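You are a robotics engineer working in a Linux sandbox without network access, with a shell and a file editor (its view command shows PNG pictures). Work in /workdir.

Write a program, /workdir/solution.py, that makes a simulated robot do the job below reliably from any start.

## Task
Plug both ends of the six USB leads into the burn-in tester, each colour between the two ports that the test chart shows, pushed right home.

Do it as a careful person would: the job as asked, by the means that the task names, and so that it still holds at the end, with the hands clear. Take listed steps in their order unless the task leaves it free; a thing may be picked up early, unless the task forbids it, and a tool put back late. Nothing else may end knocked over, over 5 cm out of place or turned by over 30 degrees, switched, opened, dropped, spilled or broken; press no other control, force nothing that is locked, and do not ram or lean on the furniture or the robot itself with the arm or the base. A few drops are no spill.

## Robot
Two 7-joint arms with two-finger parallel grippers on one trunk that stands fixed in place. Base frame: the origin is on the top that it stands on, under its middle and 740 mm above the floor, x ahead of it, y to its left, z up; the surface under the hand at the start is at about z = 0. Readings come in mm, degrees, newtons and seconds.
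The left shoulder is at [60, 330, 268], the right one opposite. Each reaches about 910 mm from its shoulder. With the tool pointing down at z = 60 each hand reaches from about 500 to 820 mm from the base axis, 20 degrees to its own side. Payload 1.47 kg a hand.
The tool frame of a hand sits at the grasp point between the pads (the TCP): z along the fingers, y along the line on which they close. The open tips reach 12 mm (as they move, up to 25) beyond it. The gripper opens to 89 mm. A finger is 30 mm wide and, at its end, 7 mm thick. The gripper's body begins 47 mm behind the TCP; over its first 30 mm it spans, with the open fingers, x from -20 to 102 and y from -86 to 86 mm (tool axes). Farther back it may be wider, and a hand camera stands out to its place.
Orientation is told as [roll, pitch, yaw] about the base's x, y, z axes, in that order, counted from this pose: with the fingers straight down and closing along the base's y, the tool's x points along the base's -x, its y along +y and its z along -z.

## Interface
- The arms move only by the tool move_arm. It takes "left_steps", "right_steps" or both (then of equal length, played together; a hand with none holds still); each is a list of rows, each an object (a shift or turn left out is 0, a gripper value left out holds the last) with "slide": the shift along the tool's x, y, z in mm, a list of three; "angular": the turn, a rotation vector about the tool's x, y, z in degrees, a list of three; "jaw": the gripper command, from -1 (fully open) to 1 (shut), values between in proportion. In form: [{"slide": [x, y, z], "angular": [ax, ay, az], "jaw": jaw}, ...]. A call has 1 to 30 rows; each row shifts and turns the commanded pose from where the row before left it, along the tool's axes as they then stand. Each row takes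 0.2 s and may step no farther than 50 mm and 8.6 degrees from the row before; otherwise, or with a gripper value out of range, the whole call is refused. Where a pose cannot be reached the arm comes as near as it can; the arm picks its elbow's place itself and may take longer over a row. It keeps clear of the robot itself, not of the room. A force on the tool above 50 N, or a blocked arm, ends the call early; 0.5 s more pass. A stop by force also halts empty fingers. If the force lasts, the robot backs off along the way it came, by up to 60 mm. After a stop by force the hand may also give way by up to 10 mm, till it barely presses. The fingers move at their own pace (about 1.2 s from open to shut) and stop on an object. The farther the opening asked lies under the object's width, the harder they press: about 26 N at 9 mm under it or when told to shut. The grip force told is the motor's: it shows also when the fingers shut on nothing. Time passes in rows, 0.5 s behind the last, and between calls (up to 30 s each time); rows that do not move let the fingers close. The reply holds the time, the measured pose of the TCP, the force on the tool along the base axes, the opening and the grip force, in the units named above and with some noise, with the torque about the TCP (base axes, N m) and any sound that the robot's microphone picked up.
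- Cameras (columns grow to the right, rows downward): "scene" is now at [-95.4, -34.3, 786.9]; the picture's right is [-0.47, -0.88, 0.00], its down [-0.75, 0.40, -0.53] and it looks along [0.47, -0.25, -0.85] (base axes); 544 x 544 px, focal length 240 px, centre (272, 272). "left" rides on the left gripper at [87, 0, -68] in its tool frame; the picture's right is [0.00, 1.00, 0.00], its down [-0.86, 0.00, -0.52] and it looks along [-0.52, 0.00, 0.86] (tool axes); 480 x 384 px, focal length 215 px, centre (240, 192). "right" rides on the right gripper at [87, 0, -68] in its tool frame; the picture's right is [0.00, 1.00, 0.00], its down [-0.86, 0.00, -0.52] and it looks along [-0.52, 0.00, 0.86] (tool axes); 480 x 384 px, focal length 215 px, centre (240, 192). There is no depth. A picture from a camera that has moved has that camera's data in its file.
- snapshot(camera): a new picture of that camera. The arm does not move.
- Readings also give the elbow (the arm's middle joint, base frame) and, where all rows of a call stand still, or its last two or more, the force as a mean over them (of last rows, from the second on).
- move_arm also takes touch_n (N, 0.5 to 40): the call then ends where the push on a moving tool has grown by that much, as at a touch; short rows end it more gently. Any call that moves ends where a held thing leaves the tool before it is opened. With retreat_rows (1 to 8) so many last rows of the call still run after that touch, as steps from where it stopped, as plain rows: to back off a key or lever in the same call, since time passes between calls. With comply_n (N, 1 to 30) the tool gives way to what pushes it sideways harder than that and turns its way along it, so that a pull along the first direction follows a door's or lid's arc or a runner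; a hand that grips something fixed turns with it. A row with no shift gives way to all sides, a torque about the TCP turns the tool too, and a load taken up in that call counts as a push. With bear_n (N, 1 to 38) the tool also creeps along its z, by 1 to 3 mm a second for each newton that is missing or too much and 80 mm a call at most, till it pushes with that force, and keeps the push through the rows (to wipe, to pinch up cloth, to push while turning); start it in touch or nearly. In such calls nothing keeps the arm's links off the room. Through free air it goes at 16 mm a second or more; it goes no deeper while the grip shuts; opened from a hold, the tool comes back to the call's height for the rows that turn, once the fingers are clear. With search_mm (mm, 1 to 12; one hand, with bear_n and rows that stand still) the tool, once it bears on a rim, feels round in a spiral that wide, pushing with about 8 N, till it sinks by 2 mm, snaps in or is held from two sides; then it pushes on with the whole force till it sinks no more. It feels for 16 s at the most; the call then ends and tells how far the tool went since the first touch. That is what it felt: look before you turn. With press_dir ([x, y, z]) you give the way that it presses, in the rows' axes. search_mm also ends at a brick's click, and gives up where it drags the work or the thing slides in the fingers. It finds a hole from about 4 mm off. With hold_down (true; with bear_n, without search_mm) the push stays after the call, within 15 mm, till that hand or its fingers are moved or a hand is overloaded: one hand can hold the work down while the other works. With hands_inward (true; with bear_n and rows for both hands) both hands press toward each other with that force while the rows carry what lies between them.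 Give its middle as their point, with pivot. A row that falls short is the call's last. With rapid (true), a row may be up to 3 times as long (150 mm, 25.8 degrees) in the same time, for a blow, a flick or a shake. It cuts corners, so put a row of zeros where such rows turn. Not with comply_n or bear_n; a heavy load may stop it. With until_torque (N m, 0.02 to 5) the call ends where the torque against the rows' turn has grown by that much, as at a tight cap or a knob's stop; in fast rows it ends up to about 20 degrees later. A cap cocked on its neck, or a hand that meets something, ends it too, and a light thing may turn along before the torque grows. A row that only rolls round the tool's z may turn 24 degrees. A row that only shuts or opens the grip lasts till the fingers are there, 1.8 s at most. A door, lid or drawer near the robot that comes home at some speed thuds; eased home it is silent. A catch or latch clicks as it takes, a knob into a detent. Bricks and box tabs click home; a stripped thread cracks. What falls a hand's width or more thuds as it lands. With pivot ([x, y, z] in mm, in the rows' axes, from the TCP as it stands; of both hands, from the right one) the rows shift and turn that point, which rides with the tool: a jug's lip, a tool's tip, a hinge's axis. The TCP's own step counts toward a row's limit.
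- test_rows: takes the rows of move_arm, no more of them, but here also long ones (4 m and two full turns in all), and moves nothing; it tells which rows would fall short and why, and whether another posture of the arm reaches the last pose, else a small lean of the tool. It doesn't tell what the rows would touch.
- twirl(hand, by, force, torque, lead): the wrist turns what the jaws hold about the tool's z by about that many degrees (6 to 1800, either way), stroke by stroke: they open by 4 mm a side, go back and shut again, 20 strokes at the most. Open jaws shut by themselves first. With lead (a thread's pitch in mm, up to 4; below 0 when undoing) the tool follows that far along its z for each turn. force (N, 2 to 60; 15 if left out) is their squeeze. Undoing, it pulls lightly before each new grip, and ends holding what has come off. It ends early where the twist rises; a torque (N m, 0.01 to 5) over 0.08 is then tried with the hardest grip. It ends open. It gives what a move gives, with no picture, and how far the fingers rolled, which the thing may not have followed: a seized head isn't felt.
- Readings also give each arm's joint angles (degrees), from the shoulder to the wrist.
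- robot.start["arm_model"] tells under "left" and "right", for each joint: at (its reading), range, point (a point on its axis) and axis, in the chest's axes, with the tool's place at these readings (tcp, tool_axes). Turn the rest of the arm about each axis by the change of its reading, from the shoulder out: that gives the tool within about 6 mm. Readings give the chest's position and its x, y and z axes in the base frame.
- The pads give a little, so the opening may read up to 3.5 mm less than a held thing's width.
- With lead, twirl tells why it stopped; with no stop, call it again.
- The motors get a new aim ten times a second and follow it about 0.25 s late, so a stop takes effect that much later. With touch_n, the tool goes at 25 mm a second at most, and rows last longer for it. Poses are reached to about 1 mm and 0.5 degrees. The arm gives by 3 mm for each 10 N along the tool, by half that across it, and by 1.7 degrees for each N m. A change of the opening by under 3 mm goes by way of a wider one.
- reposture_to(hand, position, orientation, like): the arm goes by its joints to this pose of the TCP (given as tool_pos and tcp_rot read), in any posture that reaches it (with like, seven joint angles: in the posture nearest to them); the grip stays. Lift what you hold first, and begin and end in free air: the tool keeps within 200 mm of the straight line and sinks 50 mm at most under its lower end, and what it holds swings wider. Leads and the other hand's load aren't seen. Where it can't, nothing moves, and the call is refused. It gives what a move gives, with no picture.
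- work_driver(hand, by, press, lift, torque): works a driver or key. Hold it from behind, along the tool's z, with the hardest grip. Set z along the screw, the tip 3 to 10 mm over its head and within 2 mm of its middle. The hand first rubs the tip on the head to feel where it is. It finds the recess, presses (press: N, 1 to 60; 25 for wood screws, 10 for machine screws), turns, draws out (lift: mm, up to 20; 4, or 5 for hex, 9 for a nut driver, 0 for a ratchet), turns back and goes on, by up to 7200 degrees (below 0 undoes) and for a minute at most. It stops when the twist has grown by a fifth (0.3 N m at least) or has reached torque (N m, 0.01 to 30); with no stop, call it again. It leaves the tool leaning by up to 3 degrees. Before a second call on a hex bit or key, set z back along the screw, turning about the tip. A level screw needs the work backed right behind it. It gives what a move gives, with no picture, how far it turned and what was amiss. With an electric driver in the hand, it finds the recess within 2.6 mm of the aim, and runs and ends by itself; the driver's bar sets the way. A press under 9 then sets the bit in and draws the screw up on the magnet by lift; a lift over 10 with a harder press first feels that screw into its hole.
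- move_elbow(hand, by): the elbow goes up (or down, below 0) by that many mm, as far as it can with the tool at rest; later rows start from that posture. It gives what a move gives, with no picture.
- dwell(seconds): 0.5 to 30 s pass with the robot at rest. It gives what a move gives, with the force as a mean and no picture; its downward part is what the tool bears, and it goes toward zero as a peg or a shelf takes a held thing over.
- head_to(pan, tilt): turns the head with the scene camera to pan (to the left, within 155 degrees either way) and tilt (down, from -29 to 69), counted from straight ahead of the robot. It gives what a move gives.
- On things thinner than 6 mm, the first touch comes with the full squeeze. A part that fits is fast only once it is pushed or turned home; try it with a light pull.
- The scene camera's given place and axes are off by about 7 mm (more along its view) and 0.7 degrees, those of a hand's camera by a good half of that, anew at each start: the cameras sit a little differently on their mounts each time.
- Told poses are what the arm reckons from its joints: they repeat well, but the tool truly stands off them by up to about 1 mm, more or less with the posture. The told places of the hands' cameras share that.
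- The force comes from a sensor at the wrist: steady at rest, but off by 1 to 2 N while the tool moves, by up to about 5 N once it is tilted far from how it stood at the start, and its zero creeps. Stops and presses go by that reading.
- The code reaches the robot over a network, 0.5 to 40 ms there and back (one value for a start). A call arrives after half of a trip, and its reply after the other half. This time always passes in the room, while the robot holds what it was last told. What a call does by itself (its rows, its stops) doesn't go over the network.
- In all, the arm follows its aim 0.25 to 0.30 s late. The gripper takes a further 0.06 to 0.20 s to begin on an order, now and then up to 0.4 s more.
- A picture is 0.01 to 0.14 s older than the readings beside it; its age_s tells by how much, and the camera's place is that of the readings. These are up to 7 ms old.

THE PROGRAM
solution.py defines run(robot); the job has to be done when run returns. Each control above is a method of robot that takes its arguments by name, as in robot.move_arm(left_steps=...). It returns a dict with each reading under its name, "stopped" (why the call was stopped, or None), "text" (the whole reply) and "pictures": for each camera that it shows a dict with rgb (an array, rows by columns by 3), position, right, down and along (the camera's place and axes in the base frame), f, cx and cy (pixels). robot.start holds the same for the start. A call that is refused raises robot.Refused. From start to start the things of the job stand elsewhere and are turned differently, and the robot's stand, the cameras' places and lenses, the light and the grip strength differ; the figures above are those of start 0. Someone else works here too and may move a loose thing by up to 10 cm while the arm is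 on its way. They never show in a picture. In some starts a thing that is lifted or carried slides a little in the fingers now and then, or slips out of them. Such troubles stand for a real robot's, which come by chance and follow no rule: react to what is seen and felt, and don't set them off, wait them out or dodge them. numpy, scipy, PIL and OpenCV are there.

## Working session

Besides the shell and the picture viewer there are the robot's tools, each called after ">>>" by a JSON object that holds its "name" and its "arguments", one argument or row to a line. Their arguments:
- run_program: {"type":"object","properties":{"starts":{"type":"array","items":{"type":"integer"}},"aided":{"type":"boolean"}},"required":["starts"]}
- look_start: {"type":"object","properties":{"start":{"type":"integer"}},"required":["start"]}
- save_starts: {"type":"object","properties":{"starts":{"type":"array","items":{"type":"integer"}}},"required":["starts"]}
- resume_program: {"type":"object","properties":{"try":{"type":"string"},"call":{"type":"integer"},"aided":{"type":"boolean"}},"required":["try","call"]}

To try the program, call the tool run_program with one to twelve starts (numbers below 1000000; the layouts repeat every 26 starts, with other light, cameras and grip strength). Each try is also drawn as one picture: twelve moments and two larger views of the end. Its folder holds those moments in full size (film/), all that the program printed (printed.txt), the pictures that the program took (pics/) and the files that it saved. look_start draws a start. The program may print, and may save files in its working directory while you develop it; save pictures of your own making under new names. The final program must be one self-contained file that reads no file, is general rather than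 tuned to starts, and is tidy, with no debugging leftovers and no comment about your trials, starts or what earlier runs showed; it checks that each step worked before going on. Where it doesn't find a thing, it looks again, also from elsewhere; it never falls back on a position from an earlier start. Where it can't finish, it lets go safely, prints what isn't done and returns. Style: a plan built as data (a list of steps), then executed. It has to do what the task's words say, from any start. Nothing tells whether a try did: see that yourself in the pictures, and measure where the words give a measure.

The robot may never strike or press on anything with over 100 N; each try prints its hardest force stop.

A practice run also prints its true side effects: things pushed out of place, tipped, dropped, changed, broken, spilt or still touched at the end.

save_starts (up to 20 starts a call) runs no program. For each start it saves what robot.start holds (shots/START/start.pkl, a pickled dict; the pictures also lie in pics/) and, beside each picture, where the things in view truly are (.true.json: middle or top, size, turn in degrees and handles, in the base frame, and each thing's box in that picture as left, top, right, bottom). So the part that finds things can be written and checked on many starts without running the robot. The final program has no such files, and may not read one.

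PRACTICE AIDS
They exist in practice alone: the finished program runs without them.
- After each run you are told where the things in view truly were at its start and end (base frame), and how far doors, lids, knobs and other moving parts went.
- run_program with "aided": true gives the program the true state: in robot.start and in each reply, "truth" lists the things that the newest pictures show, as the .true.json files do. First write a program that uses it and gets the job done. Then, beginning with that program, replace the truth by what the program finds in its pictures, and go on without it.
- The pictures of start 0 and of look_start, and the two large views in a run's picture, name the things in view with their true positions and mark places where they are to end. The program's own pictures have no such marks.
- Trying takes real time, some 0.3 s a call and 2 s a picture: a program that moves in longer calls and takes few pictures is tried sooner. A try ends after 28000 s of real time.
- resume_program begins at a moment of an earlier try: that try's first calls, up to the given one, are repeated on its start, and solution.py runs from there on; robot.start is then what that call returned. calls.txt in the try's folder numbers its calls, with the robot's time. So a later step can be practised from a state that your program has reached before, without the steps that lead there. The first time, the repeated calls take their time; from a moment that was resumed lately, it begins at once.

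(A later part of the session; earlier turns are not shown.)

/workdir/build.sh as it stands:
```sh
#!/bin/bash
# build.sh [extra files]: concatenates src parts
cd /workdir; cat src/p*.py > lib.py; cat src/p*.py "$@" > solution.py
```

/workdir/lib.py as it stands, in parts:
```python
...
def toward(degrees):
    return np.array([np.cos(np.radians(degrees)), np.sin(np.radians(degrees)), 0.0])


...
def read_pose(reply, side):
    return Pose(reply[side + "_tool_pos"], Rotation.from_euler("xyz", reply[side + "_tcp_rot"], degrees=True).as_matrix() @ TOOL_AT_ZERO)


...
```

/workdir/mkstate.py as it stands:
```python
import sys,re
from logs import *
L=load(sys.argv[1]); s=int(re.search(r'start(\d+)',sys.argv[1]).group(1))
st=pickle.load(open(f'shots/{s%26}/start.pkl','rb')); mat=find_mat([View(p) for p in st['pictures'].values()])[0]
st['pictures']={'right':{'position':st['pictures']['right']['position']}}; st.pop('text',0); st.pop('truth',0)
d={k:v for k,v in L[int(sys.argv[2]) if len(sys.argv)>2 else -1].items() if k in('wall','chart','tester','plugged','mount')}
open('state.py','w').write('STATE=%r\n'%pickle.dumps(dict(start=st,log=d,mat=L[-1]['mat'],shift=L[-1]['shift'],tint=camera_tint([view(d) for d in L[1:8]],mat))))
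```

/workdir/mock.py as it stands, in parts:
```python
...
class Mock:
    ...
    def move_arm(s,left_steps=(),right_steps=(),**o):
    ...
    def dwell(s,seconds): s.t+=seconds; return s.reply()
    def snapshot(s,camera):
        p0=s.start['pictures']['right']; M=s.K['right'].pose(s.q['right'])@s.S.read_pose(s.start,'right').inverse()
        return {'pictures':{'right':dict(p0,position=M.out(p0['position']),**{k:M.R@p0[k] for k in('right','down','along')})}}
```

```bash
cd /workdir; for r in 037 038 039; do echo $r; cat runs/${r}_*/printed.txt | cut -c1-260; done; grep -h -A6 '^slide' runs/036_*/notes.txt | cut -c1-120 | grep -v '^[a-z]* \(held\|hang\|take\|wide\|slim\|pick\)' | head -120
```

```text
037
[359.0, -201.8, 46.4] [17.1, -0.5, -163.9] [-12.1, 27.9, 0.7] [439.5, -461.4, 41.0] [7.0, -26.9, -0.9] None None None [388.0, -238.0, 2.0] 
[362.0, -205.6, 46.5] [16.7, -0.5, -163.7] [-13.4, 35.8, 3.5] [441.4, -465.3, 40.6] [5.0, -20.6, 2.2] None None None [388.0, -238.0, 2.0] 
[363.0, -208.1, 49.4] [15.1, -0.6, -163.5] [-1.3, 2.2, 1.7] [442.2, -467.5, 40.5] [0.1, -1.1, 0.3] None None None [388.0, -238.0, 2.0] stopped in row 5 (left hand): the arm was blocked (hand on s
[363.7, -208.4, 48.8] [12.7, -0.9, -163.5] [-9.2, 25.0, -4.4] [441.3, -467.4, 41.2] [9.4, -25.4, -8.3] None None None [388.0, -238.0, 2.0] 
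[370.9, -229.4, 48.7] [12.4, -0.9, -163.6] [-10.9, 31.7, -2.2] [446.0, -488.7, 41.3] [7.6, -24.3, -7.9] None None None [395.0, -248.0, 2.0] 
[377.9, -252.7, 49.1] [12.2, -0.9, -163.6] [-10.8, 32.6, -3.6] [453.0, -512.3, 41.6] [7.7, -25.1, -6.4] None None None [406.0, -264.0, 2.0] 
[384.8, -275.1, 49.1] [12.1, -0.9, -163.6] [-10.9, 33.6, -2.7] [459.7, -534.5, 41.6] [7.2, -23.8, -3.5] None None None [414.0, -279.0, 2.0] 
038
[359.0, -201.8, 46.4] [17.1, -0.5, -163.9] [-12.1, 27.9, 0.7] [439.5, -461.4, 41.0] [7.0, -26.9, -0.9] [396.0, -334.0, 26.0] 0 [0.0, 52.0] [388.0, -238.0, 2.0] 
50
[361.0, -225.5, 51.0] [16.6, -0.8, -164.3] [-21.3, 41.9, 11.4] [445.6, -483.4, 41.5] [8.7, -30.9, -3.4] [400.0, -357.0, 26.0] 0 [0.0, 51.0] [405.0, -250.0, 2.0] 
[363.8, -225.2, 51.5] [16.4, -0.7, -164.0] [-12.4, 26.8, -6.2] [445.8, -483.8, 41.3] [6.1, -25.5, 0.9] [402.0, -357.0, 26.0] 0 [0.0, 52.0] [407.0, -251.0, 2.0] 
40
[363.3, -245.5, 51.3] [15.3, -1.0, -164.4] [-19.4, 39.0, 7.0] [451.3, -502.1, 42.0] [9.1, -29.4, -4.7] [404.0, -377.0, 26.0] 0 [0.0, 51.0] [418.0, -266.0, 2.0] 
[364.4, -245.1, 52.5] [15.1, -1.0, -164.4] [-1.1, 2.5, 1.3] [451.6, -502.3, 41.9] [0.2, -0.7, -0.2] [404.0, -377.0, 26.0] 0 [0.0, 51.0] [418.0, -266.0, 2.0] stopped in row 4 (left hand): the arm was blocked (hand on s
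30
[371.2, -269.2, 51.8] [13.4, -1.4, -164.4] [-14.9, 35.3, 10.8] [454.5, -526.4, 43.9] [6.5, -25.6, -6.6] [409.0, -401.0, 26.0] 1 [0.0, 51.0] [431.0, -283.0, 2.0] 
[371.1, -269.5, 52.7] [13.0, -1.5, -164.3] [-10.8, 27.1, 0.5] [455.0, -526.3, 43.6] [4.1, -25.9, 0.2] [409.0, -401.0, 26.0] 0 [0.0, 51.0] [431.0, -283.0, 2.0] 
039
[359.0, -201.8, 46.4] [17.1, -0.5, -163.9] [-12.1, 27.9, 0.7] [439.5, -461.4, 41.0] [7.0, -26.9, -0.9] [396.0, -334.0, 26.0] 0 [0.0, 52.0] [388.0, -238.0, 2.0] 
[357.3, -204.0, 61.8] [14.1, -0.9, -163.8] [0.2, 2.9, 0.7] [439.6, -462.5, 39.8] [-0.3, -0.8, 0.4] [396.0, -335.0, 26.0] 0 [0.0, 52.0] [388.0, -238.0, 2.0] stopped in row 11 (left hand): the arm was blocked (hand on 
time_s: 914.9
left_tool_pos: [357.3, -204.0, 61.8]
left_tcp_rot: [14.1, -0.9, -163.8]
left_wrist_for None [43.1, 32.7, 18.1, 107.7, -10.3, 27.9, 82.1]
[357.4, -204.4, 61.7] [12.7, -1.1, -163.8] [-7.4, 22.5, 2.4] [439.0, -462.1, 41.0] [8.2, -20.9, -7.1] [395.0, -336.0, 26.0] 0 [0.0, 52.0] [388.0, -238.0, 2.0] 
[358.2, -205.6, 61.8] [11.6, -1.3, -163.7] [-7.3, 23.7, -6.8] [439.1, -463.4, 41.2] [6.5, -18.5, -6.0] [396.0, -337.0, 26.0] 0 [0.0, 52.0] [388.0, -238.0, 2.0] 
[358.6, -206.3, 64.9] [11.4, -1.3, -163.6] [-6.1, 22.2, -10.3] [439.2, -463.8, 41.1] [8.2, -21.9, -7.6] [396.0, -337.0, 27.0] 1 [0.0, 55.0] [388.0, -237.0, 2.0] 
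[358.7, -206.7, 70.4] [11.3, -1.4, -163.7] [-7.0, 22.6, -11.1] [437.5, -463.8, 40.8] [8.2, -24.3, -10.8] [395.0, -337.0, 30.0] 3 [-1.0, 60.0] [388.0, -237.0, 2.0] 
[358.2, -206.3, 75.5] [11.2, -1.5, -163.7] [-6.8, 21.6, -12.1] [436.6, -463.6, 40.5] [7.1, -24.1, -10.4] [394.0, -336.0, 32.0] 4 [-1.0, 65.0] [388.0, -237.0, 2.0] 
[0.5, 0.16, -0.03]
slide [-19. -15.  -0.] [False False] (20, 20, -15)
  [0. 0.] [ 4. -4.] [-19.  30.] 0.0 
  [0. 0.] [-2.  2.] [-22.  30.] -0.0 
  [1. 1.] [0. 2.] [-30.  18.] 0.5 
  [1. 1.] [-2. -0.] [-33.  15.] 0.4 
slid [-8.4  5.6 -0.2] 1
slide [-19. -14.  -0.] [False False] (20, 20, -15)
  [0. 0.] [4. 1.] [-20.  30.] 0.0 
  [-0.  0.] [-1. -1.] [-22.  31.] 0.0 
  [0. 1.] [0. 1.] [-30.  19.] 0.0 
  [0. 1.] [ 0. -2.] [-30.  19.] 0.1 
slid [-6.6  5.6  0.4] 1
red lying 0.71 0.32 [1.  0.7 2.3] t90 [-0.  0.  1.]
--
slide [23. 17. -0.] [False False] (20, 20, -15)
  [0. 0.] [4. 2.] [-19.  33.] 0.0 
  [0. 0.] [-2. -2.] [-22.  31.] 0.1 
  [-1. -0.] [ 1. -1.] [-18.  34.] -0.1 
  [-1. -0.] [-2. -1.] [-20.  34.] -0.0 
slid [ 1.3 -3.6 -0.3] 0
empty []
--
slide [  29. -101.   -1.] [ True False] (20, 4, -15)
  [-0.  0.] [-3.  9.] [-29.  25.] 0.0 
  [-1.  0.] [ 0. -0.] [-30.  25.] -0.1 
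  [ 0. -1.] [-2.  6.] [-41.  28.] -0.5 
  [ 1. -1.] [ 2. -3.] [-36.  22.] -0.4 
slid [-0.5 -1.8  0.7] 1
slide [ -2. -43.  -0.] [ True False] (20, 4, -15)
  [1. 1.] [-5.  9.] [-35.  25.] 0.0 
  [1. 1.] [-0.  4.] [-32.  26.] -0.2 
  [2. 1.] [2. 6.] [-40.  32.] -0.1 
  [2. 1.] [ 2. -0.] [-37.  26.] 0.0 
slid [ 0.7 -1.2  0.3] 0
slide [-24. 145.   0.] [False  True] (20, 4, -15)
  [1. 2.] [-3.  7.] [-33.  26.] 0.0 
  [1. 2.] [-1.  3.] [-33.  25.] -0.1 
  [-0.  5.] [-4.  9.] [-25.  37.] 0.1 
  [0. 2.] [1. 5.] [-22.  33.] 0.3 
  [-1.  4.] [-5.  9.] [-24.  36.] 0.3 
  [-0.  3.] [1. 6.] [-23.  34.] 0.2 
--
slide [ -5. 105.  -0.] [False  True] (20, 20, -15)
  [0. 1.] [-1.  5.] [-26.  34.] 0.0 
  [0. 0.] [1. 5.] [-26.  33.] -0.1 
  [-1.  4.] [-8.  7.] [-24.  40.] 0.0 
  [-0. -0.] [5. 9.] [-24.  32.] 0.4 
slid [-2.5 -1.6 -1.9] 1
black drag 2.7 [ 188. -389.   26.] [ 0.  0. -1.] [ 140. -100.    0.] -> [ 255. -479.    4.] call 537
--
slide [   7. -107.    2.] [False False] (20, 20, -15)
  [-0.  1.] [3. 4.] [-20.  30.] 0.0 
  [-0.  1.] [-3. -2.] [-23.  30.] -0.0 
  [-2. -2.] [-0.  1.] [-0.  8.] 2.8 stopped in row 14 (left hand): the force on the tool passed its limit at 50 N (the r
slide [  6. -88.   2.] [False False] (20, 20, -15)
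  [0. 1.] [2. 7.] [-22.  28.] 0.0 
  [0. 1.] [-1. -3.] [-24.  26.] 0.0 
  [-0. -2.] [-0. -0.] [-33.  14.] -0.0 
  [-0. -2.] [ 0. -1.] [-34.  14.] -0.0 
slid [-5.6  2.3 -2.2] 2
empty []
--
slide [  20. -102.   -0.] [ True False] (20, 4, -15)
  [-0.  1.] [0. 7.] [-27.  32.] 0.0 
  [-0.  1.] [ 1. -2.] [-26.  34.] 0.1 
  [ 2. -2.] [ 6. -2.] [-34.  23.] -0.0 
  [ 2. -2.] [ 0. -1.] [-37.  24.] -0.0 
slid [-1.8  2.   0.1] 2
red lying 0.65 0.33 [ 1.2 -0.5  2.2] t90 [-0.  0.  1.]
--
slide [ 11. 187.   2.] [False  True] (20, 4, -15)
  [-1.  1.] [1. 3.] [-26.  31.] 0.0 
  [-1.  1.] [0. 3.] [-28.  32.] -0.1 
  [-3.  3.] [-1.  7.] [-24.  35.] -0.1 
  [-3.  3.] [ 1. -0.] [-23.  33.] -0.1 
  [-3.  1.] [-5.  8.] [-25.  39.] 0.1 
  [-3.  1.] [ 1. -2.] [-23.  39.] 0.2 
--
slide [-24. -83.   2.] [False False] (20, 20, -15)
  [-0.  0.] [4. 3.] [-20.  31.] 0.0 
  [-0.  0.] [ 0. -4.] [-21.  33.] -0.0 
  [-0. -1.] [ 1. -1.] [-31.  18.] 0.1 
  [-0. -1.] [-0.  2.] [-31.  18.] -0.0 
slid [-4.7  3.1 -1.2] 1
empty []
--
slide [  -5. -135.   -1.] [ True False] (20, 4, -15)
  [-0.  2.] [1. 5.] [-25.  29.] 0.0 
  [-0.  1.] [-2.  0.] [-28.  29.] -0.0 
  [2. 1.] [-7.  6.] [-44.  28.] -1.1 
  [3. 1.] [ 4. -2.] [-32.  21.] -1.0 
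slid [-1.1  0.5  0.2] 1
slide [  5. 133.   0.] [False  True] (20, 4, -15)
  [-0.  1.] [-4.  7.] [-33.  27.] 0.0 
  [0. 1.] [-1.  3.] [-31.  27.] 0.1 
  [-1.  6.] [-9.  7.] [-25.  40.] 0.1 
  [-1.  2.] [1. 7.] [-25.  34.] 0.3 
slid [ 1.3  0.7 -0.3] 2
empty [(np.float64(-19.0), np.float64(-24.0)), (np.float64(57.0), np.float64(24.0)), (np.float64(95.0), np.float64(-24.0
--
slide [ -9. 118.  -1.] [False  True] (20, 20, -15)
  [1. 1.] [-0.  6.] [-28.  30.] 0.0 
  [1. 0.] [-0.  2.] [-28.  31.] 0.2 
  [-1.  4.] [-10.   6.] [-24.  42.] 0.2 
  [-1. -0.] [4. 9.] [-25.  30.] 0.2 
slid [-1.7 -0.8  0.9] 1
black lying 0.6 0.43 [-0.7 -1.3  0.6] t90 [-0.  0.  1.]
--
slide [  10. -119.    0.] [False False] (20, 20, -15)
  [0. 0.] [ 2. 10.] [-22.  30.] 0.0 
  [0. 0.] [-1. -5.] [-24.  29.] 0.0 
  [ 0. -0.] [-1.  0.] [-2. -1.] 1.0 stopped in row 5 (left hand): the force on the tool passed its limit at 50 N (the re
slide [   9. -119.    0.] [False False] (20, 20, -15)
  [-0.  0.] [2. 6.] [-20.  29.] 0.0 
  [-0.  0.] [-2. -2.] [-22.  29.] 0.1 
  [-1. -0.] [-0. -0.] [0. 3.] 2.6 stopped in row 12 (left hand): the force on the tool passed its limit at 50 N (the rea
slide [   7. -109.    0.] [False False] (20, 20, -15)
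  [0. 0.] [1. 8.] [-20.  29.] 0.0 
  [0. 0.] [-0. -1.] [-22.  29.] 0.0 
  [-1. -2.] [-0.  1.] [-0. 10.] 4.3 stopped in row 14 (left hand): the force on the tool passed its limit at 50 N (the r
```

```bash
cd /workdir; cat src/p2_kin.py
```

```text
# ---------------------------------------------------------------- the arm's shape and the room

# Balls that cover the arm: link, the joint they are measured from, offset with all joints at zero, radius.
ARM_BALLS = (
    (1, 1, (0, -10, 0), 52), (1, 1, (0, 35, 0), 52), (2, 1, (0, 85, 0), 52), (2, 1, (0, 85, 70), 48),
    (2, 1, (0, 55, 140), 52), (2, 1, (0, 0, 180), 52), (3, 1, (15, 0, 240), 50), (3, 3, (0, 15, 0), 50),
    (3, 3, (0, -35, 0), 50), (4, 3, (0, -88, 0), 48), (4, 3, (-35, -88, 60), 45), (4, 3, (-70, -70, 120), 52),
    (4, 3, (-77, -10, 140), 52), (5, 3, (-77, 0, 200), 46), (5, 5, (0, -35, -75), 50), (5, 5, (0, -55, 0), 42),
    (6, 5, (0, 5, 0), 45), (6, 5, (-76, 0, -20), 44), (6, 5, (-76, 0, 40), 42), (6, 5, (-76, 0, 90), 42))
SHOULDER_BALLS, WRIST_BALLS = slice(0, 7), slice(14, None)
FINGER_BALLS, FINGER_BALL_RADIUS = 12, 8


def hand_balls(opening):
    """Rows of centre (tool frame), radius and wanted margin of balls that cover the hand; the fingers come last."""
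    half = opening / 2
    balls = [(0, 0, -112, 40, 4), (60, 0, -100, 12, 4)]
    for s in (-1, 1):
        balls += [(0, s * 20, -68, 23, 4), (0, s * (38 + 0.7 * half), -57, 19, 4), (0, s * (36 + 0.7 * half), -82, 20, 4),
                  (87, s * 8, -62, 17, 5), (87, s * 8, -76, 17, 5), (6, s * (half + 13), -32, 13, 2), (-6, s * (half + 13), -32, 13, 2)]
    for s in (-1, 1):
        for t in (-1, 1):
            balls += [(t * 12, s * (half + 3.5), 22.5, 4, 1), (t * 9, s * (half + 7), 4, 8, 1), (t * 9, s * (half + 7), -13, 8, 1)]
    return np.array(balls, float)


# Space left to the workplace on the left, from the mat's middle: near and far x, least y, height.
NEIGHBOURS = ((-48, 162, 311, 30), (-36, 160, 318, 58), (40, 160, 318, 88), (-140, 400, 328, 30), (-140, 400, 400, 85))


@dataclass
class Room:
    """What the arm has to keep clear of, as far as it has been seen."""
    mat: np.ndarray          # middle of the work mat
    floor: float = 0.0       # nothing goes lower
    chart: Pose = None       # x along its foot, y up its face
    tester: Pose = None      # middle of its top, x along the rows, y toward the numbers
    plugged: list = field(default_factory=list)    # places of the filled ports on the tester
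    other_arm: tuple = None  # centres and radii of its balls, while it is near
    shy: bool = False        # in passing, the hand also keeps clear of the leads

    @property
    def wall_y(self):
        return self.mat[1] - 347

    def distance(self, points):
        """From points to the nearest thing that stands on the bench or beside it."""
        x, y, _ = np.moveaxis(points, -1, 0)
        found = [y - self.wall_y, min(self.mat[1] + 500, 270) - y]
        found += [box_distance(points - self.mat, (near, right, -50), (far, 900, top)) for near, far, right, top in NEIGHBOURS]
        if self.chart is not None:
            local = self.chart.into(points)
            found.append(box_distance(local, (-CHART_SIZE[0] / 2, -99, -130), (CHART_SIZE[0] / 2, CHART_SIZE[1] + 5, 0)))
            found.append(box_distance(local, (-900, -99, -130), (self.chart.p[1] - self.mat[1] - 357, CHART_SIZE[1] + 5, 15)))
            found.append(self.chart.p[0] + 215 - x)
        if self.tester is not None:
            local = self.tester.into(points)
            found.append(box_distance(local, TESTER_SIZE * (-0.5, -0.5, -2), TESTER_SIZE * (0.5, 0.5, 0)))
            found += [box_distance(local, (u - 8, v - 4, -9), (u + 8, v + 4, 27)) for u, v in self.plugged]
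            if self.shy and self.plugged:
                columns = [u for u, _ in self.plugged]
                found.append(box_distance(local, (min(columns) - 25, -50, -9), (max(columns) + 25, 50, 135)))
        return np.minimum.reduce(found)

    def takes_hand(self, pose, opening):
        """Whether the hand by itself has room at a pose."""
        balls = hand_balls(opening)
        return (self.distance(pose.out(balls[:, :3])) >= balls[:, 3] + balls[:, 4]).all()


class Kinematics:
    """An arm's model. Postures are rows of seven angles in radians."""

    def __init__(self, start, side):
        model, chest = start["arm_model"][side], np.array(start["chest position"])
        self.limits = np.radians(model["range"]).T
        self._set(np.array(model["point"]) + chest, unit(model["axis"]), np.array(model["tcp"]) + chest,
                  Rotation.from_matrix(np.array(model["tool_axes"]).T).as_matrix())
        p, R, points, axes, _ = self.forward(-np.radians([model["at"]]))
        self._set(points[0], axes[0], p[0], R[0])
        self.base, self.mirror = self.points[0] * (1, 1, 0), np.array([1, 1 if side == "right" else -1, 1])
        self.random = np.random.default_rng(0)

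    def _set(self, points, axes, tcp, tool_axes):
        self.points, self.axes, self.tcp, self.tool_axes = points, axes, tcp, tool_axes
        self.skews = [np.cross(np.eye(3), a) for a in axes]

    def forward(self, q):
        """The tool's place and axes, the joints' points and axes, and each link's motion."""
        R, t = np.tile(np.eye(3), (len(q), 1, 1)), np.zeros((len(q), 3))
        sin, versin = np.sin(q)[..., None, None], 1 - np.cos(q)[..., None, None]
        points, axes, links = [], [], []
        for i, K in enumerate(self.skews):
            points.append(R @ self.points[i] + t)
            axes.append(R @ self.axes[i])
            R = R @ (np.eye(3) + sin[:, i] * K + versin[:, i] * (K @ K))
            t = points[-1] - R @ self.points[i]
            links.append((R, t))
        return R @ self.tcp + t, R @ self.tool_axes, np.stack(points, 1), np.stack(axes, 1), links

    def pose(self, q):
        p, R = self.forward(q[None])[:2]
        return Pose(p[0], R[0])

    def solve(self, q, pose, rounds):
        """Moves postures to a pose by the least joint motion, as the arm does; also gives how far each stays off."""
        for k in range(rounds + 1):
            p, R, points, axes, _ = self.forward(q)
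            error = np.hstack([(pose.p - p) / 300, rotvec(pose.R @ R.transpose(0, 2, 1))])
            if k == rounds:
                return q, norm(error) * 300
            Jt = np.concatenate([np.cross(axes, p[:, None] - points) / 300, axes], 2)
            step = (Jt @ np.linalg.solve(Jt.transpose(0, 2, 1) @ Jt + 2e-4 * np.eye(6), error[..., None]))[..., 0]
            q = np.clip(q + step / np.maximum(1, norm(step) / 0.7)[:, None], *self.limits)

    def solve_from(self, shapes, pose):
        """Like `solve`, from rough postures whose first and last joints are yet to be turned toward the pose."""
        q = shapes.copy()
        start, goal = (self.forward(q)[0] - self.base).T, (pose.p - self.base).T
        q[:, 0] = (np.arctan2(goal[1], goal[0]) - np.arctan2(start[1], start[0])) * self.mirror[1]
        _, R, _, axes, _ = self.forward(q)
        q[:, 6] = (rotvec(pose.R @ R.transpose(0, 2, 1)) * axes[:, 6]).sum(1)
        return self.solve(q, pose, 14)

    def postures(self, pose, near, count):
        """Different postures that reach a pose, elbow up."""
        seeds = self.random.uniform(np.radians([-100, -60, -100, 60, -170, -70, -170]),
                                    np.radians([100, 60, 100, 170, 170, 120, 170]), (count, 7))
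        seeds[0] = near
        seeds[1:8] = near + self.random.normal(0, 0.4, (7, 7))
        q, miss = self.solve(np.clip(seeds, *self.limits), pose, 22)
        q = q[(miss < 0.5) & (np.abs(q[:, :3]) < np.radians([115, 85, 115])).all(1) & (self.slack(q) > 4)]
        return q[np.unique(np.round(q / 0.12), axis=0, return_index=True)[1]]

    def reaches(self, poses, room, opening, count=16):
        """For each of many poses, a quick estimate of the most room that a posture has there."""
        best = np.full(len(poses), -99.0)
        index = np.repeat([i for i, pose in enumerate(poses) if room.takes_hand(pose, opening)], count).astype(int)
        if len(index):
            targets = Pose([poses[i].p for i in index], [poses[i].R for i in index])
            q = np.radians([(0, 10, bend, 140, roll, 30 if abs(roll) < 90 else -30, 0) for bend in (-45, -10, 10, 45) for roll in (-140, -30, 30, 140)])
            q, miss = self.solve_from(np.tile(q, (len(index) // count, 1)), targets)
            np.maximum.at(best, index, np.where(miss < 0.5, np.minimum(self.clearance(q, room, opening), self.slack(q) - 6), -99))
        return best

    def balls(self, q, opening):
        """The centres, for each posture, and the radii of the balls that cover arm and hand."""
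        p, R, _, _, links = self.forward(q)
        hand = hand_balls(opening)
        arm = [links[link - 1][0] @ (self.points[joint] + self.mirror * offset) + links[link - 1][1] for link, joint, offset, _ in ARM_BALLS]
        centres = np.concatenate([np.stack(arm, 1), hand[:, :3] @ R.transpose(0, 2, 1) + p[:, None]], 1)
        return centres, np.r_[[ball[3] for ball in ARM_BALLS], hand[:, 3]]

    def clearance(self, q, room, opening):
        """How much room each posture has left beyond the wanted margins (below 0: too little)."""
        centres, radii = self.balls(q, opening)
        padded = radii + np.r_[[0] * 4, [14] * (len(ARM_BALLS) - 7), [6] * 3, hand_balls(opening)[:, 4]]
        outer, outer_radii = centres[:, WRIST_BALLS], radii[WRIST_BALLS]
        column = np.dstack([outer[..., :2] - self.base[:2], np.maximum(outer[..., 2] - self.points[0][2], 0)])
        among = norm(outer[:, :, None] - centres[:, None, SHOULDER_BALLS]) - radii[SHOULDER_BALLS]
        above = centres[..., 2] - room.floor - padded
        found = [room.distance(centres) - padded,
                 above - 25 if room.shy else above[:, :-FINGER_BALLS],
                 norm(column) - outer_radii - 64,
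                 among.min(2) - outer_radii - 32,
                 box_distance(centres, (-110, -25, 0), (-25, 25, 900)) - padded - 10,
                 box_distance(centres, (-60, -45, 0), (45, 45, 130)) - padded - 5]
        if room.other_arm is not None:
            between = cdist(centres.reshape(-1, 3), room.other_arm[0]).reshape(*centres.shape[:2], -1) - room.other_arm[1] - padded[:, None]
            between[:, :4] -= 14
            between[:, -FINGER_BALLS:] += 20 * (room.other_arm[1] <= FINGER_BALL_RADIUS)
            found.append(between.min(2) - (8 if room.shy else 0))
        return np.minimum.reduce([d.min(1) for d in found])

    def swivel(self, q):
        """How far the elbow stands out to the side."""
        points = self.forward(q)[2] - self.base
        return np.abs((points[:, 3] * unit(np.cross(points[:, 5], Z))).sum(1))

    def slack(self, q):
        """Degrees to the nearest joint limit."""
        return np.degrees(np.minimum(q - self.limits[0], self.limits[1] - q).min(-1))

    def follow(self, q, start, legs, opening):
        """Plays a way from each of some postures. Gives the last postures and a grade: below 0 it fails.

        A leg of the way is a list of poses and the room as it will be by then.
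        """
        q, grade = q.copy(), np.full(len(q), 30.0)
        for waypoints, room in legs:
            alive = np.flatnonzero(grade >= 0)
            if not len(alive):
                break
            trail, marks = [q[alive]], [grade[alive]]
            for start in subdivide(start, waypoints, 30, 8):
                reached, miss = self.solve(trail[-1], start, 2)
                marks += [30 - 15 * miss, 38 - np.degrees(np.abs(reached - trail[-1]).max(1)), self.slack(reached) - 4]
                trail.append(reached)
            clear = self.clearance(np.concatenate(trail[1:]), room, opening).reshape(-1, len(alive)).min(0)
            q[alive], grade[alive] = trail[-1], np.minimum.reduce([*marks, np.minimum(3 * clear, 8 + clear)])
        return q, grade

    def route(self, start, goal, room, opening, detour=False):
        """Postures that lead from one posture to another through free air, the tool staying high; or None."""
        ends = np.array([start, goal])
        places, axes = self.forward(ends)[:2]
        margins, flattest = self.clearance(ends, room, opening) - 1, max(-0.2, axes[:, 2, 2].max() + 0.1)
        lowest, highest = places[:, 2].min() - 40, max(545, places[:, 2].max() + 5)

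        def free(a, b):
            line = np.linspace(a, b, 2 + int(np.abs(b - a).max() / 0.06))
            p, R = self.forward(line)[:2]
            wanted = np.minimum(25, (margins + 40 * cdist(line, ends, "chebyshev")).min(1))
            return (not (detour and a is start and b is goal) and lowest < p[:, 2].min() and p[:, 2].max() < highest
                    and R[:, 2, 2].max() < flattest and (self.clearance(line, room, opening) >= wanted).all())

        if free(start, goal):
            return [goal]
        trees = [[[start]], [[goal]]]
        for k in range(500):
            grown, other = trees[k % 2], trees[1 - k % 2]
            aim = start + self.random.random() * (goal - start) + self.random.normal(0, 0.25 + k / 400, 7)
            aim = np.clip(aim, self.limits[0] + 0.1, self.limits[1] - 0.1)
            branch = min(grown, key=lambda path: norm(path[-1] - aim))
            aim = branch[-1] + (aim - branch[-1]) * min(1, self.random.uniform(0.3, 2) / norm(aim - branch[-1]))
            if not free(branch[-1], aim):
                continue
            grown.append(branch + [aim])
            facing = min(other, key=lambda path: norm(path[-1] - aim))
            if free(aim, facing[-1]):
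                path = grown[-1] + facing[::-1]
                path, short = path[::-1] if k % 2 else path, []
                while len(path) > 1:
                    path = path[next(i for i in range(len(path) - 1, 0, -1) if i == 1 or free(path[0], path[i])):]
                    short.append(path[0])
                return short
        return None
```

```bash
cd /workdir; cat > exp.py <<'E'
def run(robot):
    R=[robot.dwell(seconds=.5)]; along=toward(-74.); T={}
    def bear(rows,n=24):
        steps={s+'_steps':[{'slide':(r[i]@read_pose(R[0],s).R).tolist()} for r in rows] for i,s in enumerate(('left','right'))}
        d=R[0]=robot.move_arm(**steps,bear_n=n,hands_inward=True); show(d)
    def show(d):
        for t in robot.snapshot(camera='scene').get('truth',[]): T[t['name']]=t
        t=T.get('burn-in tester',{})
        print(d['left_tool_pos'],d['left_tcp_rot'][0],d['left_wrist_force'],d['right_tool_pos'],d['right_wrist_force'],t.get('centre'),t.get('foot_top_z'),T.get('red usb lead',{}).get('centre'),(d['stopped'] or '')[:60])
    show(R[0]); both=np.array([along,along]); L=np.array([1,0])[:,None]
    bear([0*both]*6)
    bear([2*both]*2+[L*2*Z]*13)
    for k in range(4): bear([3*both]*8)
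    bear([L*-2*Z]*12)
E
./build.sh harness.py exp.py
```

```text
(no output)
```

>>> {"name": "resume_program", "arguments": {
  "try": "036_start135",
  "call": 536,
  "aided": true
}}

```text
start 135: the program ran to its end; ended at 928 s after 16 calls; force stops 1, the hardest at 50 N; side effects: lt tester is still touched; lt blue lead is still touched; lt white lead is still touched; picture: runs/040_start135/film.png
truly, at the start (base frame, mm): red usb lead middle [388.0, -238.0, 2.0]; red wide plug middle [527.0, -266.0, 4.0], turned -101.0 degrees; red slim plug middle [251.0, -210.0, 4.0], turned -102.0 degrees; yellow usb lead middle [272.0, -535.0, 2.0]; yellow wide plug middle [412.0, -543.0, 4.0], turned -85.0 degrees; yellow slim plug middle [135.0, -516.0, 4.0], turned -94.0 degrees; green usb lead middle [297.0, -108.0, 2.0]; green wide plug middle [439.0, -102.0, 4.0], turned -88.0 degrees; blue usb lead middle [398.0, -608.0, 2.0]; blue wide plug middle [540.0, -604.0, 4.0], turned -88.0 degrees; blue slim plug middle [258.0, -612.0, 4.0], turned -88.0 degrees; white usb lead middle [286.0, -173.0, 2.0]; white wide plug middle [425.0, -139.0, 4.0], turned -76.0 degrees; black usb lead middle [359.0, -521.0, 3.0]; black wide plug middle [499.0, -497.0, 4.0], turned -82.0 degrees; black slim plug middle [221.0, -544.0, 4.0], turned -82.0 degrees
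truly, at the end (base frame, mm): red usb lead middle [394.0, -241.0, 3.0]; yellow usb lead middle [449.0, -311.0, 94.0]; yellow wide plug middle [438.0, -337.0, 54.0], turned -74.0 degrees; yellow slim plug middle [368.0, -313.0, 58.0], turned -75.0 degrees; green usb lead middle [451.0, -423.0, 83.0]; green wide plug middle [435.0, -374.0, 57.0], turned -74.0 degrees; green slim plug middle [409.0, -461.0, 58.0], turned -72.0 degrees; blue usb lead middle [442.0, -271.0, 33.0]; blue slim plug middle [380.0, -340.0, 59.0], turned -10.0 degrees; white wide plug middle [455.0, -448.0, 57.0], turned -73.0 degrees; white slim plug middle [418.0, -497.0, 58.0], turned -73.0 degrees; black usb lead middle [463.0, -386.0, 82.0]; black wide plug middle [441.0, -424.0, 55.0], turned -54.0 degrees; black slim plug middle [382.0, -403.0, 57.0], turned -103.0 degrees; burn-in tester middle [417.0, -399.0, 25.0], turned -75.0 degrees; heat guard middle [375.0, -1.0, 24.0], turned -90.0 degrees
[359.0, -201.8, 46.4] 17.1 [-12.1, 27.9, 0.7] [439.5, -461.4, 41.0] [7.0, -26.9, -0.9] [396.0, -334.0, 26.0] [0.0, 52.0] [388.0, -238.0, 2.0] 
[358.8, -201.8, 46.6] 17.3 [-9.7, 23.2, -1.1] [439.6, -461.5, 40.9] [4.8, -22.6, 3.1] [396.0, -335.0, 26.0] [0.0, 52.0] [388.0, -238.0, 2.0] 
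[361.3, -204.9, 64.3] 16.4 [-7.2, 22.3, -11.8] [440.2, -463.6, 40.1] [8.5, -25.3, -3.1] [397.0, -336.0, 32.0] [-1.0, 65.0] [388.0, -238.0, 2.0] 
[365.9, -223.9, 60.4] 15.6 [-8.7, 27.3, -8.6] [445.6, -482.7, 39.8] [4.9, -20.4, -1.3] [402.0, -356.0, 30.0] [-1.0, 60.0] [388.0, -238.0, 2.0] 
[370.9, -244.3, 54.8] 14.6 [-0.3, 0.5, 0.0] [451.9, -503.3, 39.5] [0.5, -2.3, 0.4] [408.0, -376.0, 25.0] [0.0, 51.0] [388.0, -238.0, 2.0] stopped in row 8 (left hand): the arm was blocked (hand on s
[378.9, -263.4, 51.5] 13.2 [-10.6, 31.8, 10.5] [457.5, -522.4, 42.1] [1.5, -9.7, 1.3] [416.0, -395.0, 25.0] [0.0, 50.0] [394.0, -241.0, 3.0] 
[379.9, -267.1, 51.9] 12.8 [-0.6, 1.1, 0.3] [459.1, -525.7, 41.6] [0.3, -1.5, -0.3] [417.0, -399.0, 25.0] [0.0, 50.0] [394.0, -241.0, 3.0] stopped in row 3 (left hand): the force on the tool passed i
[382.8, -267.0, 33.1] 12.3 [-11.1, 30.9, 19.6] [458.4, -526.0, 42.3] [7.0, -15.7, -7.2] [417.0, -399.0, 25.0] [0.0, 50.0] [394.0, -241.0, 3.0]
```

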